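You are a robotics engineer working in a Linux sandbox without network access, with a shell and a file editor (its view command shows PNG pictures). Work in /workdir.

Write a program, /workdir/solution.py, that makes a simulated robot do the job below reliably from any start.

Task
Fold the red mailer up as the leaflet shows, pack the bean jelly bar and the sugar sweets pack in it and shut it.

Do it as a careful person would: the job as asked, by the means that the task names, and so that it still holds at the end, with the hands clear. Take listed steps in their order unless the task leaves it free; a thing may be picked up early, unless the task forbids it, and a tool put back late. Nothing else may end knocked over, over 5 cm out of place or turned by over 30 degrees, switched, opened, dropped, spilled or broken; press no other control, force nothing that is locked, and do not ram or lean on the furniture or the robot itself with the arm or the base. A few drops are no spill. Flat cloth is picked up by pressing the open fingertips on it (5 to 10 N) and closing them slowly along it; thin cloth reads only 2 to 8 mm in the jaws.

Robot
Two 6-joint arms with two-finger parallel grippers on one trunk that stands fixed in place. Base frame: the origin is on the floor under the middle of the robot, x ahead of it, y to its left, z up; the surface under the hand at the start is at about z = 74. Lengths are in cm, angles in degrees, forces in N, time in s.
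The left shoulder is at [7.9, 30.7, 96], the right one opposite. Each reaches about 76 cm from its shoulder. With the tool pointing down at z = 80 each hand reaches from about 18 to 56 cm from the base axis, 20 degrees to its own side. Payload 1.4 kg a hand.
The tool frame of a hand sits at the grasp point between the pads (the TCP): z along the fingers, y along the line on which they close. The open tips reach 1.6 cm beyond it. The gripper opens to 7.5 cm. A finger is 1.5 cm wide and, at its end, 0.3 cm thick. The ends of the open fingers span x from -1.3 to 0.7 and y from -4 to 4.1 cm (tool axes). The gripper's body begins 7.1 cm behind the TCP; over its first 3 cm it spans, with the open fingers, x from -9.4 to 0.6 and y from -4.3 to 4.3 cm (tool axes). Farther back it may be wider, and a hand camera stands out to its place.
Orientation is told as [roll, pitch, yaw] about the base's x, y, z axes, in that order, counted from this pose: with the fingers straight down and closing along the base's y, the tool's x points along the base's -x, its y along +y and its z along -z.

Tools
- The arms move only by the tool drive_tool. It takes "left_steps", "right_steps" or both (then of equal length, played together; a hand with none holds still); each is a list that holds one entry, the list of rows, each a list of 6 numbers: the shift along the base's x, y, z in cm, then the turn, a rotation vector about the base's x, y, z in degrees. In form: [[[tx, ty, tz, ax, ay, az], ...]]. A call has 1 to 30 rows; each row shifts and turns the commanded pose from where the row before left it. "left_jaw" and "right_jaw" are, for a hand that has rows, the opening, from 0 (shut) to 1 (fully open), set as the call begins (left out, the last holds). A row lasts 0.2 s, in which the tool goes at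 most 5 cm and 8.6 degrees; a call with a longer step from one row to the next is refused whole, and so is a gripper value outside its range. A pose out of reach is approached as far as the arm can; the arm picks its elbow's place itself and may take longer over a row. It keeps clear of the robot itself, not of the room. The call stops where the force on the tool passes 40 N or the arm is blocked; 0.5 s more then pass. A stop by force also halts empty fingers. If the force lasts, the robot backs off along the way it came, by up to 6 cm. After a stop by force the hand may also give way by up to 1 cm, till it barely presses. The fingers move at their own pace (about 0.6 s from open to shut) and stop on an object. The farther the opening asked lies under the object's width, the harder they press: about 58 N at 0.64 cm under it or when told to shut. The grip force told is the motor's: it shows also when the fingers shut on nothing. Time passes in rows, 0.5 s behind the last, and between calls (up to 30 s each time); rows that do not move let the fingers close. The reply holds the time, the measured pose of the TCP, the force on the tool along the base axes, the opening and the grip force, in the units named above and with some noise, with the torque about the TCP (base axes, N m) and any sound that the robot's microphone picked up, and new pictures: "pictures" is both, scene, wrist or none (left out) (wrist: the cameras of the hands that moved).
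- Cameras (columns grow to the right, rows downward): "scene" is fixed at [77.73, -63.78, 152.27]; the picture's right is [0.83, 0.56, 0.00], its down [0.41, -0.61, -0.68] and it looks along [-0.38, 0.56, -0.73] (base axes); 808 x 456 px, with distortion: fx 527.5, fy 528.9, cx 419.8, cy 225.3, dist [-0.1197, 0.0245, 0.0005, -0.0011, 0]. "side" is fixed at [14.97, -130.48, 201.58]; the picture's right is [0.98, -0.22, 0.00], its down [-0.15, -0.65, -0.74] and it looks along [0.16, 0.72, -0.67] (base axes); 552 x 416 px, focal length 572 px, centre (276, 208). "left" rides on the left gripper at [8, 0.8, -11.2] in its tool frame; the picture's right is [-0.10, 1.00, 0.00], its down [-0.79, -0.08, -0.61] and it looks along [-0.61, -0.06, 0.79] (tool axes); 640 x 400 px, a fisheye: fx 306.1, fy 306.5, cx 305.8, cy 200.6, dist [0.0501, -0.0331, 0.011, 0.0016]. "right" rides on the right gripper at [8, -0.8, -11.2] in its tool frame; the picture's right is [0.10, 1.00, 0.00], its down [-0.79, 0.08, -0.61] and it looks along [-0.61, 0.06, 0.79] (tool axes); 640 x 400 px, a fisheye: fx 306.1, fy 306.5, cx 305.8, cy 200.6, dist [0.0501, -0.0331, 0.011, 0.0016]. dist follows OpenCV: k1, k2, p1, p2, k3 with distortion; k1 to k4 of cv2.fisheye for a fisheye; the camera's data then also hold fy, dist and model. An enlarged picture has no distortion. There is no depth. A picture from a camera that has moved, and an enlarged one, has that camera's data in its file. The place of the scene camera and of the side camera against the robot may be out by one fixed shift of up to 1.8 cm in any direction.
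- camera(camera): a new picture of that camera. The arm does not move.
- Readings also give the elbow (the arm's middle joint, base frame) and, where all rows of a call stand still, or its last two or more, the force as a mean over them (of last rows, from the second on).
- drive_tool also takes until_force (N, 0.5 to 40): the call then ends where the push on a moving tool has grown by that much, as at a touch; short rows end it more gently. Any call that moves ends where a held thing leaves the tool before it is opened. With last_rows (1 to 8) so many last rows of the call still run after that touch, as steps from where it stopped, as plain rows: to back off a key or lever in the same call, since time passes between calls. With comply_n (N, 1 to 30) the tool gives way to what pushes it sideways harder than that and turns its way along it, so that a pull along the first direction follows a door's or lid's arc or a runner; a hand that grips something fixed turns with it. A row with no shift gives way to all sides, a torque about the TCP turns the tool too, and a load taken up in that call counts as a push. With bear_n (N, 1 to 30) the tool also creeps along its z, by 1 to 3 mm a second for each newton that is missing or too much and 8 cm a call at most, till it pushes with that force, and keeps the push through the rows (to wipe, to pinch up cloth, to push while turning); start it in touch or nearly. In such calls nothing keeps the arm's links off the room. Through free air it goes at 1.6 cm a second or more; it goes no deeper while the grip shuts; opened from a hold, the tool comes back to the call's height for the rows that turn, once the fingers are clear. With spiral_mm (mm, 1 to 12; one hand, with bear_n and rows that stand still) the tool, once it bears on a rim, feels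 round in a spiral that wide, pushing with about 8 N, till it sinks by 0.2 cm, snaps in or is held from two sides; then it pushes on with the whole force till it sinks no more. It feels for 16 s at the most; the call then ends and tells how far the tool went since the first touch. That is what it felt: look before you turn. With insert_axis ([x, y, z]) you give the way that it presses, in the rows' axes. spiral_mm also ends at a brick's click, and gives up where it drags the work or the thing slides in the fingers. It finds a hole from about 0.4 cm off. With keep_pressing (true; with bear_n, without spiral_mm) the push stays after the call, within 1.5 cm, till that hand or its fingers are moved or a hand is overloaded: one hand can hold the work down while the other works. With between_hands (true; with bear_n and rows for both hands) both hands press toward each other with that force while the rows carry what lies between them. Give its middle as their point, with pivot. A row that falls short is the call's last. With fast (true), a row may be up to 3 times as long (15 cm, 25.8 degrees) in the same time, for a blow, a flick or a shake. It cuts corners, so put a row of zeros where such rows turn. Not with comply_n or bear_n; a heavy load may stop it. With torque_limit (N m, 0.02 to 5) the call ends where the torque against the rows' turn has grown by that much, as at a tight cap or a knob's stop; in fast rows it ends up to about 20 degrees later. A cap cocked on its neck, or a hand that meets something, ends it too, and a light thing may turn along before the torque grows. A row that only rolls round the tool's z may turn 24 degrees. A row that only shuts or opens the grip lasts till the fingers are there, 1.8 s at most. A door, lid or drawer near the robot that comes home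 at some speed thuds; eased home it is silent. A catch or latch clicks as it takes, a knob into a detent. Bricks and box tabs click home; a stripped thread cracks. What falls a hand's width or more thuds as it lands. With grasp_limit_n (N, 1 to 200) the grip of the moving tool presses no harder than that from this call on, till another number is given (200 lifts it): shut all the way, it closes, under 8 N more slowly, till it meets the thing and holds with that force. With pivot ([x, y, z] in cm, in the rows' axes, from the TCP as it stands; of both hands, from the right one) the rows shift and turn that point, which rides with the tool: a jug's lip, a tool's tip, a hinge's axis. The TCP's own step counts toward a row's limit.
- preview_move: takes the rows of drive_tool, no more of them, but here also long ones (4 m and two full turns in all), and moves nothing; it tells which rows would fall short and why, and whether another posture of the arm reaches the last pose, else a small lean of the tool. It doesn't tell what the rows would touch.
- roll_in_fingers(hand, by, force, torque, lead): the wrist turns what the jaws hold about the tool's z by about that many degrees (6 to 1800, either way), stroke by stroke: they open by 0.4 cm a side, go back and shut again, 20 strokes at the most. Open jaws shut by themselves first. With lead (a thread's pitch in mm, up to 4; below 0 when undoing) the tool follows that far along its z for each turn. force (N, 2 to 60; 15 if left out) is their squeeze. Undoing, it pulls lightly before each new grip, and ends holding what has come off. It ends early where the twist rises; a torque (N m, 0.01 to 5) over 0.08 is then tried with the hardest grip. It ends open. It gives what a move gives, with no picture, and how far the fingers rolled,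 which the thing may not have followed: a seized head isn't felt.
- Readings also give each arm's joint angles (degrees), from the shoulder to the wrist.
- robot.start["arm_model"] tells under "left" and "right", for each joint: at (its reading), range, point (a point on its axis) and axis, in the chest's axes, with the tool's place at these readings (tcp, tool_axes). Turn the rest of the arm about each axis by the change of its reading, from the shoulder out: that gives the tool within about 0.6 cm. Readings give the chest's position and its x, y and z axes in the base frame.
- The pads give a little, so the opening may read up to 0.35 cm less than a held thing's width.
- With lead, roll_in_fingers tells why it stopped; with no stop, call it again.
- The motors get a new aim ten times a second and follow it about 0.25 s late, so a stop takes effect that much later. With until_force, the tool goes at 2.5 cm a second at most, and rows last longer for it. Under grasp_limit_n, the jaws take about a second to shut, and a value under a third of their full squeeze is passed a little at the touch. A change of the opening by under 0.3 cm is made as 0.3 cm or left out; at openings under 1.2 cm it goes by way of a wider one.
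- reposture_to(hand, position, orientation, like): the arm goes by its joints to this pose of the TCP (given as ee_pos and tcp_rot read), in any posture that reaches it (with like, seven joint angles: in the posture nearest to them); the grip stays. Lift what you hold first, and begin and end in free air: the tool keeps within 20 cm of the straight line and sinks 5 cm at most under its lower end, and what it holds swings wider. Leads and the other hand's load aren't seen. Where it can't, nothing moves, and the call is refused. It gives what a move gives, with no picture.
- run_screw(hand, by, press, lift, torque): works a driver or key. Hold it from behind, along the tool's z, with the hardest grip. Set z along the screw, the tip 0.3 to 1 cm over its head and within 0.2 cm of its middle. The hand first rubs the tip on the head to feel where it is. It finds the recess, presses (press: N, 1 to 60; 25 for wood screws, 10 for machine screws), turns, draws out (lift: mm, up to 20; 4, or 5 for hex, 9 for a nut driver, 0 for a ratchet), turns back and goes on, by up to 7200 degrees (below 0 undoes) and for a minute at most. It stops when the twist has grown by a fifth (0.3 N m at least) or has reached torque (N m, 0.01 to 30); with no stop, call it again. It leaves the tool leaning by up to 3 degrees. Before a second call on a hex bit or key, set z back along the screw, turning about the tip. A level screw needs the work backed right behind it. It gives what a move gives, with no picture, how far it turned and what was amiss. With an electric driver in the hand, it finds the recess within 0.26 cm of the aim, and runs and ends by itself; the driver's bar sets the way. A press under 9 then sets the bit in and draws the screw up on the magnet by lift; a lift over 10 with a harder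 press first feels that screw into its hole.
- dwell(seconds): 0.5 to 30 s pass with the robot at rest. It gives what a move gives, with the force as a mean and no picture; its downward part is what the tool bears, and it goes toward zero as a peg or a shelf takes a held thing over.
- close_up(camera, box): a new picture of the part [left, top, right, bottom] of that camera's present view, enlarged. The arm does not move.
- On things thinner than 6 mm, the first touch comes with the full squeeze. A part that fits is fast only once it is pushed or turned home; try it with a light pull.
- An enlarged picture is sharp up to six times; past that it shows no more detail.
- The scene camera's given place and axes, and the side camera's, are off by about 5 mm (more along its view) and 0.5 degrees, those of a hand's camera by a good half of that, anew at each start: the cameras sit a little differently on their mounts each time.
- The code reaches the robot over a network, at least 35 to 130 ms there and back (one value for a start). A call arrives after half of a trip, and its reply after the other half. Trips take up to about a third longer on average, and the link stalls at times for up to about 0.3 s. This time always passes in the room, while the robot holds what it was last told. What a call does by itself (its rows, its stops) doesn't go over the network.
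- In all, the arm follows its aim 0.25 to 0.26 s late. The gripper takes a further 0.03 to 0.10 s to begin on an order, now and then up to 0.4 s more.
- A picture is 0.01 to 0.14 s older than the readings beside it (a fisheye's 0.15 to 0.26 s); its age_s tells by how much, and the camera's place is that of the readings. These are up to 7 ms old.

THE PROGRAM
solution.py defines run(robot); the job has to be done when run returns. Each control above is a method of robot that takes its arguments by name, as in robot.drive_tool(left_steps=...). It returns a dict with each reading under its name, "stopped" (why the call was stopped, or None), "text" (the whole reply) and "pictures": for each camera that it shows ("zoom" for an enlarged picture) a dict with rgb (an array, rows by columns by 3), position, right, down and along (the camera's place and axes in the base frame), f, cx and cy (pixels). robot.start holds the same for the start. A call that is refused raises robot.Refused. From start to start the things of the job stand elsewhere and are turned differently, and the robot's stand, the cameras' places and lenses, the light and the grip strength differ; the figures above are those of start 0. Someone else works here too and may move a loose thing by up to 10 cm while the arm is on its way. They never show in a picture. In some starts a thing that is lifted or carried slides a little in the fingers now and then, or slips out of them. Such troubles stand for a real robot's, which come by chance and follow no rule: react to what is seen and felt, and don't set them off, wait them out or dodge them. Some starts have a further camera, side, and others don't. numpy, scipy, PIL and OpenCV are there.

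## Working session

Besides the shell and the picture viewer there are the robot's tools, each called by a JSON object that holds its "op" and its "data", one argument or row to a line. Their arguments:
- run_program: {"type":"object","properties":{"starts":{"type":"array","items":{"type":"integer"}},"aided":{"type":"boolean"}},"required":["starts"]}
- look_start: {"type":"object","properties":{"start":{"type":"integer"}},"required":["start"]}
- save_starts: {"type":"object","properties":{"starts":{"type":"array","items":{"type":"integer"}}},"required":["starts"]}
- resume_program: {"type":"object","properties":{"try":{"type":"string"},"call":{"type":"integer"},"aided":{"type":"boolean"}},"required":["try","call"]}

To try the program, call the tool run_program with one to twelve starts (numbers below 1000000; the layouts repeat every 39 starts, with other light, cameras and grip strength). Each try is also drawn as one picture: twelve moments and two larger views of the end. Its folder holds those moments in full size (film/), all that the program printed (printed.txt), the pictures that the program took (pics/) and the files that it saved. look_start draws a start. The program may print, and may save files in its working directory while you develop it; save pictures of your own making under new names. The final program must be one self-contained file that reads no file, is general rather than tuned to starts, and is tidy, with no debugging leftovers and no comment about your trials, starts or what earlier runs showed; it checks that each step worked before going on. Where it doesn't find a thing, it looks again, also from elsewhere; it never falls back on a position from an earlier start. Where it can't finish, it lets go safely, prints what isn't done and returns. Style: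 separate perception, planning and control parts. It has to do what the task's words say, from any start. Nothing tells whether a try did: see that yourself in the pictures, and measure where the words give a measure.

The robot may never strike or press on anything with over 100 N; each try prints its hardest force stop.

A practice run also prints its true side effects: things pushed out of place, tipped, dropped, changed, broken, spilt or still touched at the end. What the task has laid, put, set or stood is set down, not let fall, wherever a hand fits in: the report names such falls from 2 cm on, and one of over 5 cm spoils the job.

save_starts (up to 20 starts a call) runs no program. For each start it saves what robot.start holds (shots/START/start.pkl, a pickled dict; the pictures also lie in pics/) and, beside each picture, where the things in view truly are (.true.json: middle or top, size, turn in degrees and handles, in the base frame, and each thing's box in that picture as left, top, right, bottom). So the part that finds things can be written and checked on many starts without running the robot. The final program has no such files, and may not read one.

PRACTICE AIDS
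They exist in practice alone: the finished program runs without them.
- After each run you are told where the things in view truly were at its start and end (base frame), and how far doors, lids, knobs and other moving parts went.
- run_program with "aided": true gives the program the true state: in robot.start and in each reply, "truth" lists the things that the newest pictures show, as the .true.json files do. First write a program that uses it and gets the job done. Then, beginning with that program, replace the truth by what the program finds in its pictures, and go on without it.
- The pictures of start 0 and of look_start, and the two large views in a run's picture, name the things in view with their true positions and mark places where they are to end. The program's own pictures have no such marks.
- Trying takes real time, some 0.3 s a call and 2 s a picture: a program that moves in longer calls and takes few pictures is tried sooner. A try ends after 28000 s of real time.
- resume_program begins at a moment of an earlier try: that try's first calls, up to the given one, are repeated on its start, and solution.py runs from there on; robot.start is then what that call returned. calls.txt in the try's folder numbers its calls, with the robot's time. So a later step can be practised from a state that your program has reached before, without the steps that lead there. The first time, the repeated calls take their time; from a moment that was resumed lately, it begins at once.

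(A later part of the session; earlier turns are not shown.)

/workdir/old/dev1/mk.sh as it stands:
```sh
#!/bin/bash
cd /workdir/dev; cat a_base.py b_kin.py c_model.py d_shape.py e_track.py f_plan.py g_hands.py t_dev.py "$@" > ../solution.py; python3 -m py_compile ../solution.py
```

```bash
cd /workdir; cut -c1-230 runs/077_start5/log.txt | sed 's/ plan .*//' | head -90
```

```text
== [385] lock the right side #0
== [385] raise the right side #0
[389] 742s come_to:1628<lift_side:1948 [38.4, -0.3, -0.7] off [0.2, -0.1, -0.0] back_earR=81(T74) wingR=3? front_earL=73(T82) rimL=-8(T0) m0.81/0.05 1s 
[395] lift_side:1954 g3.58 at[25.3, -1.0, -0.1] [38.2, -0.2, -0.7] back_earL=76 front_earL=82 back_earR=74 back=71 front_earR=80 front=74 miss [-0.1, 0.0, 0.1] F [-0.2, -0.2, 8.2]
[398] lift_side:1954 g3.65 at[23.6, -1.0, -0.1] [38.2, -0.2, -0.7]  miss [0.4, -0.0, 0.1] F [8.3, -0.9, 7.5]
[401] lift_side:1954 g3.65 at[22.3, -1.0, 5.0] [38.2, -0.2, -0.7] innerR=13 rimR=14 outerR=10 miss [0.7, -0.0, -0.0] F [5.5, -1.1, -0.4]
[404] lift_side:1954 g3.62 at[21.2, -1.0, 5.6] [38.2, -0.2, -0.7] innerR=15 rimR=30 outerR=6 miss [-0.4, -0.0, 0.2] F [2.7, 1.6, 0.4]
[407] lift_side:1954 g3.58 at[25.3, -1.2, 2.5] [38.2, -0.2, -0.7] innerR=0 rimR=11 outerR=0 miss [-0.0, 0.2, -0.0] F [-2.1, -2.9, 1.1]
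[410] lift_side:1956 g7.49 at[26.0, -1.0, 2.1] [38.2, -0.2, -0.7]  miss [-0.0, 0.0, -0.1] F [-0.8, 0.7, 1.7]
[414] 762s come_to:1628<lift_side:1957 [38.4, -0.3, -0.8] off [0.1, -0.1, -0.2] back_earR=81(T74) rimR=12 front_earL=73(T82) rimL=-7(T0) m0.77/0.05 1s 
[420] lift_side:1961 g7.49 at[19.6, -1.1, 0.7] [38.2, -0.2, -0.7] innerR=5 rimR=18 outerR=6 miss [-0.4, 0.1, 0.0] F [2.7, 0.3, -0.7]
[423] lift_side:1965 g7.49 at[14.8, -1.2, 7.8] [38.2, -0.2, -0.7] back_earR=76 outerR=57 miss [0.3, 0.2, -0.5] F [2.2, -0.1, -3.4]
[426] lift_side:1966 g7.49 at[12.7, -1.2, 8.7] [38.2, -0.2, -0.7] back_earR=83 outerR=73 front_earR=84 miss [0.5, 0.2, -0.6] F [1.8, -2.4, -1.4]
[429] lift_side:1966 g7.49 at[11.1, -0.9, 8.9] [38.2, -0.2, -0.7] back_earR=87 outerR=83 front_earR=87 miss [0.3, -0.1, -0.5] F [2.0, 0.7, -1.4]
[432] lift_side:1966 g7.49 at[9.9, -0.8, 9.0] [38.2, -0.2, -0.7] back_earR=93 outerR=90 front_earR=92 miss [0.1, -0.2, -0.6] F [1.7, -1.1, 2.1]
[435] lift_side:1966 g7.49 at[9.9, -0.8, 9.0] [38.2, -0.2, -0.7]  miss [0.1, -0.2, -0.6] F [2.7, -2.3, 2.5]
[439] lift_side:1969 g7.49 at[24.3, -2.2, 11.1] [38.2, -0.2, -0.7] innerR=1 rimR=12 outerR=51 front_earR=80 miss [0.0, 0.3, -0.0] F [-0.8, -0.2, -1.2]
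[442] 800s lift_side:1971<logged:2371 [38.4, -0.3, -0.9] off [0.1, -0.2, -0.3] front=78(T74) back=70 outerR=46(T51) rimR=19(T12) front_earL=73(T82) rimL=-7(T0) innerL=6(T-0) m0.78/0.07 1s 
[446] 806s come_to:1628<straighten:1919 [38.4, 0.0, -0.9] off [0.2, 0.2, -0.3] outerR=47(T51) rimR=18(T12) front_earL=73(T82) back_earL=76 rimL=-7(T0) innerL=6(T-0) m0.75/0.07 1s 
[455] 820s come_to:1628<straighten:1919 [38.4, -0.1, -0.7] off [0.1, -0.0, -0.1] front=85 front_earR=79(T83) back_earR=83(T74) rimR=18(T12) front_earL=73(T82) rimL=-7(T0) m0.80/0.05 1s 
[468] 843s come_to:1628<clamp_ears:1977 [38.5, -0.4, -0.6] off [0.2, -0.3, 0.0] back=81 front_earL=73(T82) rimL=-7(T0) innerL=6(T-0) m0.92/0.03 1s 
[474] clamp_ears:1979 g3.49 at[-11.0, 0.4, 1.3] [38.3, -0.1, -0.6] back_earR=78 back=81 front_earR=82 front=85 miss [0.3, 0.1, 0.2] F [-1.3, -1.5, 1.4]
[479] clamp_ears:1984 g0.22 at[-10.6, 0.4, 0.7] [38.5, -0.4, -0.8] back_earL=91 front_earL=91 back_earR=82 back=85 front=87 miss [-0.1, 0.1, 0.0] F [-1.2, -4.6, 15.0]
[483] 858s come_to:1628<roll_side:2018 [38.7, -0.5, -0.7] off [0.2, -0.1, 0.1] front=89 back=85 front_earR=79(T84) rimR=18(T12) front_earL=89 back_earL=90 rimL=-7(T0) innerL=6(T-0) m0.85/0.07 1s 
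[489] roll_side:2021 g7.49 at[9.3, -1.1, 11.4] [38.4, -0.4, -0.8] back_earR=90 innerR=4 rimR=17 outerR=90 front_earR=90 miss [0.1, 0.1, -0.4] F [2.1, 0.4, -2.8]
[492] roll_side:2022 g0.26 at[-11.0, -0.0, -0.1] [38.4, -0.4, -0.8] front=92 miss [0.2, 0.7, 1.1] F [0.3, -0.9, 24.1]
[495] roll_side:2024 g7.49 at[10.1, -1.5, 9.3] [38.4, -0.4, -0.8]  miss [-0.2, 0.5, 0.2] F [1.4, 0.0, -2.1]
[498] roll_side:2024 g7.49 at[9.0, -1.6, 7.8] [38.4, -0.4, -0.8] innerR=10 rimR=46 miss [-0.8, 0.6, 0.7] F [3.6, -1.1, 4.7]
[501] roll_side:2024 g7.49 at[8.7, -1.7, 7.0] [38.4, -0.4, -0.8] innerR=14 rimR=68 miss [-1.1, 0.7, 0.3] F [4.4, -2.3, 7.0]
[504] roll_side:2024 g5.44 at[8.9, -1.7, 6.6] [38.4, -0.4, -0.8] innerR=17 rimR=76 miss [-1.3, 0.7, -0.4] F [5.6, -5.5, 13.0]
[507] roll_side:2024 g3.58 at[9.0, -1.7, 6.6] [38.4, -0.4, -0.8] innerR=15 rimR=78 outerR=88 miss [-1.3, 0.7, -1.1] F [4.9, -4.9, 16.6]
[510] roll_side:2026 g3.23 at[10.9, -1.6, 6.2] [38.4, -0.4, -0.8]  miss [-1.5, 1.3, -2.7] F [6.9, -10.3, 29.1]
  [511] ! stopped in row 3 (right hand): the force on the tool passed its limit at 46 N (the readings are from after the stop); the commanded pose is now the measured one roll_side:2026<fold_side:2057
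  [512] MISHAP stopped in row 3 (right hand): the force on the tool passed its limit at 46 N (the readings are from after the stop); the commanded pose is now the measured one roll_side:2026<fold_side:2057<logged:2371
[526] 900s _hpersist:2372<fold_sides:2061 [38.8, -0.6, -1.1] off [0.3, -0.2, -0.0] back=79? lid=4? tuck=-4? front_earR=80(T83) back_earR=71(T80) outerR=96(T51) rimR=44 innerR=29(T4) front_earL=88(T82) back_earL=90(T76) rimL=-5(T0)
== [526] lock the right side #1
[530] 905s come_to:1628<press:1675 [38.7, -0.7, -1.1] off [0.1, -0.4, 0.1] tuck=1? front_earR=83 back_earR=80 outerR=49 innerR=6? front_earL=82 back_earL=75 rimL=1 innerL=0 m0.87/0.04 1s 
[538] 918s come_to:1628<straighten:1919 [38.6, -0.4, -1.2] off [0.1, -0.1, -0.0] front=86 m0.82/0.06 1s 
[551] 940s come_to:1628<clamp_ears:1977 [38.7, -0.6, -1.1] off [0.2, -0.2, 0.0] lid=1 m0.91/0.04 1s 
[557] clamp_ears:1979 g3.49 at[-11.0, -0.1, 0.9] [38.5, -0.4, -1.1] back_earL=76 front_earL=82 back_earR=79 innerR=4 back=80 front_earR=82 front=85 miss [0.3, 0.6, 0.6] F [-3.6, -2.8, 1.2]
[563] clamp_ears:1984 g0.26 at[-10.7, 0.1, 0.8] [38.7, -0.5, -0.6] back_earL=90 front_earL=90 miss [0.0, 0.4, -0.1] F [-2.3, -4.8, 18.5]
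[567] 956s come_to:1628<roll_side:2018 [38.8, -0.6, -0.7] off [0.2, -0.1, 0.0] back=82 outerR=45 front_earL=89 back_earL=90 m0.85/0.06 1s 
[573] roll_side:2021 g7.49 at[7.1, -1.2, 8.7] [38.6, -0.5, -0.8] back_earR=92 innerR=6 rimR=57 outerR=90 front_earR=90 miss [0.3, 0.2, 0.7] F [2.0, -0.5, -0.6]
[576] roll_side:2022 g0.26 at[-11.1, -0.3, -0.1] [38.6, -0.5, -0.9] back_earR=90 front=91 miss [0.4, 1.1, 1.2] F [-1.0, -1.8, 24.7]
[579] roll_side:2024 g7.49 at[8.1, -1.1, 8.0] [38.6, -0.5, -0.9] innerR=9 rimR=72 outerR=80 miss [0.6, 0.1, 0.3] F [0.6, -1.4, 0.2]
[582] roll_side:2024 g7.49 at[7.7, -1.1, 7.2] [38.6, -0.5, -0.9] rimR=82 miss [0.3, 0.1, 0.9] F [0.5, 0.2, 0.8]
[585] roll_side:2024 g7.49 at[7.6, -1.2, 6.1] [38.6, -0.5, -0.9] innerR=15 rimR=91 outerR=81 miss [0.1, 0.2, 1.1] F [2.8, -2.6, 4.4]
[588] roll_side:2024 g5.47 at[7.6, -1.1, 5.3] [38.6, -0.5, -0.9] innerR=46 rimR=75 outerR=83 miss [-0.0, 0.1, 0.9] F [2.5, -1.7, 8.3]
[591] roll_side:2024 g3.58 at[7.7, -1.1, 4.3] [38.6, -0.5, -0.9] innerR=62 outerR=86 miss [0.0, 0.1, 1.1] F [2.2, -1.7, 5.4]
[594] roll_side:2026 g3.14 at[9.6, -0.9, 2.0] [38.6, -0.5, -0.9] innerR=78 rimR=78 outerR=88 back=88 miss [-0.3, 0.6, 1.5] F [0.9, -2.0, 2.7]
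[597] roll_side:2026 g3.14 at[9.6, -0.5, 0.3] [38.6, -0.5, -0.9] innerR=82 miss [-0.3, 0.2, 1.2] F [0.2, 0.1, 3.4]
[600] roll_side:2026 g3.14 at[9.5, -0.5, 0.2] [38.6, -0.5, -0.9]  miss [-0.2, 0.2, 0.3] F [1.0, -2.8, 9.2]
[603] roll_side:2027 g0.9 at[10.5, -0.4, 0.3] [38.6, -0.5, -0.8] innerR=110 rimR=70 outerR=90 miss [-0.5, 0.1, 0.3] F [3.4, -5.0, 4.6]
[606] roll_side:2028 g0.86 at[10.6, -0.4, 0.3] [38.6, -0.5, -0.8]  miss [-0.1, 0.1, 0.2] F [-1.7, -0.3, 4.8]
[610] seat_tabs:2038 g1.79 at[10.2, -0.5, 2.4] [38.6, -0.5, -0.8] innerR=97 rimR=72 miss [0.3, 0.2, 1.1] F [-0.2, -2.3, -0.2]
[614] seat_tabs:2040 g0.9 at[11.0, -1.4, 1.4] [38.6, -0.5, -0.8] innerR=101 rimR=79 miss [-0.5, 1.1, 1.1] F [0.6, -3.3, 31.2]
  [615] ! heard: click, click seat_tabs:2041<roll_side:2031
[617] seat_tabs:2041 g0.9 at[10.6, -0.1, 2.4] [38.6, -0.5, -0.8]  miss [0.5, -0.8, -0.8] F [1.2, -5.1, 14.8]
[621] seat_tabs:2043 g2.18 at[10.4, -0.4, 6.9] [38.6, -0.5, -0.8] innerR=99 miss [0.1, 0.1, 0.9] F [-1.6, 1.9, -2.8]
[624] seat_tabs:2045 g0.0 at[10.0, -0.2, 6.7] [38.6, -0.5, -0.8]  miss [0.2, -0.1, 0.7] F [3.8, -2.2, 2.1]
[629] seat_tabs:2047 g0.0 at[10.1, -0.5, 6.2] [38.7, -0.5, -0.6] innerR=86 rimR=94 miss [0.1, 0.2, 0.3] F [2.4, -4.0, 22.6]
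[632] seat_tabs:2048 g0.0 at[10.1, -0.2, 6.5] [38.7, -0.5, -0.6]  miss [0.1, -0.1, 0.1] F [0.3, -2.4, 8.2]
[635] seat_tabs:2049 g0.0 at[10.3, -3.5, 12.4] [38.7, -0.5, -0.6]  miss [0.2, 0.3, 0.9] F [1.0, -0.7, -2.1]
[638] 1014s seat_tabs:2052<roll_side:2031 [38.9, -0.7, -0.6] off [0.2, -0.1, 0.0] back=88 front_earR=92 back_earR=90? outerR=89 rimR=91 innerR=88 m0.82/0.06 1s 
== [638] lock the left side #0
== [638] raise the left side #0
[647] 1030s come_to:1628<press:1675 [38.8, -0.6, -0.9] off [0.1, -0.1, -0.2] front=93 front_earL=89(T82) back_earL=90(T76) m0.81/0.05 1s BAD
[655] 1041s come_to:1628<lift_side:1948 [38.9, -0.5, -0.6] off [-0.0, -0.1, -0.1] front_earL=82 back_earL=76? m0.81/0.06 0s 
[661] lift_side:1954 g3.52 at[-25.4, -1.5, -0.1] [38.9, -0.4, -0.5] back_earL=76 front_earL=82 miss [0.2, 0.5, 0.1] F [0.1, -2.5, 10.7]
[664] lift_side:1954 g3.58 at[-23.9, -1.4, -0.1] [38.9, -0.4, -0.5]  miss [-0.1, 0.4, 0.1] F [-7.9, -1.5, 9.7]
[667] lift_side:1954 g3.58 at[-22.5, -1.4, 4.6] [38.9, -0.4, -0.5] innerL=13 rimL=22 outerL=4 miss [-0.5, 0.4, 0.4] F [-4.8, -0.6, -1.2]
[670] lift_side:1954 g3.58 at[-21.6, -1.4, 5.2] [38.9, -0.4, -0.5] rimL=37 outerL=0 miss [0.8, 0.4, 0.6] F [-4.1, 2.7, 2.5]
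[673] lift_side:1954 g3.55 at[-25.7, -1.9, 1.8] [38.9, -0.4, -0.5] innerL=0 rimL=15 miss [0.4, 0.9, 0.7] F [1.5, -3.2, 1.4]
[676] lift_side:1956 g7.49 at[-26.5, -1.7, 1.3] [38.9, -0.4, -0.5]  miss [0.5, 0.7, 0.7] F [0.4, 0.1, 1.1]
[680] 1061s come_to:1628<lift_side:1957 [39.0, -0.5, -0.4] off [0.1, -0.1, 0.1] rimL=16 m0.84/0.05 1s 
[686] lift_side:1961 g7.49 at[-19.3, -1.9, 0.2] [39.0, -0.3, -0.7] innerL=3 rimL=20 outerL=5 miss [0.1, 0.9, 0.5] F [-2.7, 2.7, -1.9]
[689] lift_side:1965 g7.49 at[-14.9, -2.0, 7.1] [39.0, -0.3, -0.7] rimL=22 outerL=56 front_earL=87 front=89 miss [-0.0, 1.0, 0.2] F [-2.0, 1.3, -1.1]
[692] lift_side:1966 g7.49 at[-12.7, -1.7, 8.2] [39.0, -0.3, -0.7] outerL=73 miss [-0.2, 0.7, -0.1] F [-1.9, 0.4, -1.4]
[695] lift_side:1966 g7.49 at[-11.1, -1.7, 8.3] [39.0, -0.3, -0.7] outerL=84 front_earL=89 miss [-0.1, 0.7, 0.1] F [-1.5, -2.0, -1.5]
[698] lift_side:1966 g7.49 at[-10.1, -1.6, 8.3] [39.0, -0.4, -0.7] rimL=26 outerL=90 miss [0.3, 0.6, 0.1] F [-4.1, -6.0, 1.9]
[701] lift_side:1966 g7.49 at[-10.0, -1.6, 8.2] [39.0, -0.4, -0.7]  miss [0.2, 0.6, 0.1] F [-3.1, -4.1, -0.6]
[705] lift_side:1969 g7.49 at[-24.5, -2.8, 10.4] [38.9, -0.4, -0.6] rimL=16 front_earL=86 miss [0.3, 1.0, 0.8] F [0.0, -0.1, -1.9]
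[708] 1100s lift_side:1971<logged:2371 [39.0, -0.4, -0.4] off [0.1, -0.0, 0.2] front_earL=83(T86) outerL=50? m0.77/0.10 1s 
[716] 1114s come_to:1628<hold_side_wall:1989 [39.1, -0.5, -0.5] off [0.1, -0.2, 0.3] front_earL=83(T86) back_earL=78(T85) innerL=4? m0.79/0.07 1s 
[725] 1127s come_to:1628<roll_side:2018 [38.8, -0.7, -0.4] off [-0.1, -0.1, 0.1] front_earL=83(T86) rimL=12(T16) innerL=6(T1) m0.78/0.14 1s 
[731] roll_side:2021 g7.49 at[-9.8, -1.8, 10.9] [38.9, -0.6, -0.6] rimL=19 back_earL=90 front_earL=90 miss [0.1, 0.8, 0.2] F [-1.5, 0.9, -2.1]
[734] roll_side:2022 g0.86 at[10.7, -0.3, 1.9] [38.9, -0.6, -0.6]  miss [-0.4, 0.6, 0.9] F [0.9, -1.7, 22.4]
[737] roll_side:2024 g7.49 at[-10.5, -2.1, 8.6] [38.9, -0.6, -0.6]  miss [0.3, 1.1, 0.9] F [-1.1, -2.3, -1.0]
[740] roll_side:2024 g7.49 at[-9.4, -2.6, 7.2] [38.9, -0.6, -0.6] innerL=8 rimL=61 miss [1.1, 1.6, 1.2] F [-4.1, -1.3, 4.4]
[743] roll_side:2024 g7.49 at[-8.6, -2.5, 6.1] [38.9, -0.6, -0.6] rimL=97 miss [1.0, 1.5, 1.1] F [-2.9, -2.6, 4.9]
```

```bash
cd /workdir/dev; wc -l *.py; cat mk.sh; ls /workdir/runs | tail -8; ls /workdir/runs/077_start5 | head -50
```

```text
   151 a_base.py
    81 b_kin.py
    99 c_model.py
    99 d_shape.py
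   375 e_track.py
   507 f_plan.py
   190 g_hands.py
    70 h_eyes.py
   660 i_job.py
    31 lib.py
    12 mont.py
     3 sub.py
   175 z_hook.py
  2453 total
#!/bin/bash
# mk.sh [final | "python lines"]
cd /workdir/dev; F="a_base.py b_kin.py c_model.py d_shape.py e_track.py f_plan.py g_hands.py h_eyes.py i_job.py"
if [ "$1" = final ]; then cat $F > ../solution.py; else cat $F z_hook.py > ../solution.py; echo "$1" >> ../solution.py; fi
python3 -m py_compile ../solution.py
071_start35
071_start5
072_start0
073_start5
074_start5
075_start5
076_start5
077_start5
L0389.pkl
L0414.pkl
L0442.pkl
L0446.pkl
L0455.pkl
L0468.pkl
L0483.pkl
L0526.pkl
L0530.pkl
L0538.pkl
L0551.pkl
L0567.pkl
L0638.pkl
L0647.pkl
L0655.pkl
L0680.pkl
L0708.pkl
L0716.pkl
L0725.pkl
L0796.pkl
S0385.pkl
S0526.pkl
S0638.pkl
S0801.pkl
calls.txt
film
film.png
log.txt
pics
printed.txt
solution.py
where.txt
```

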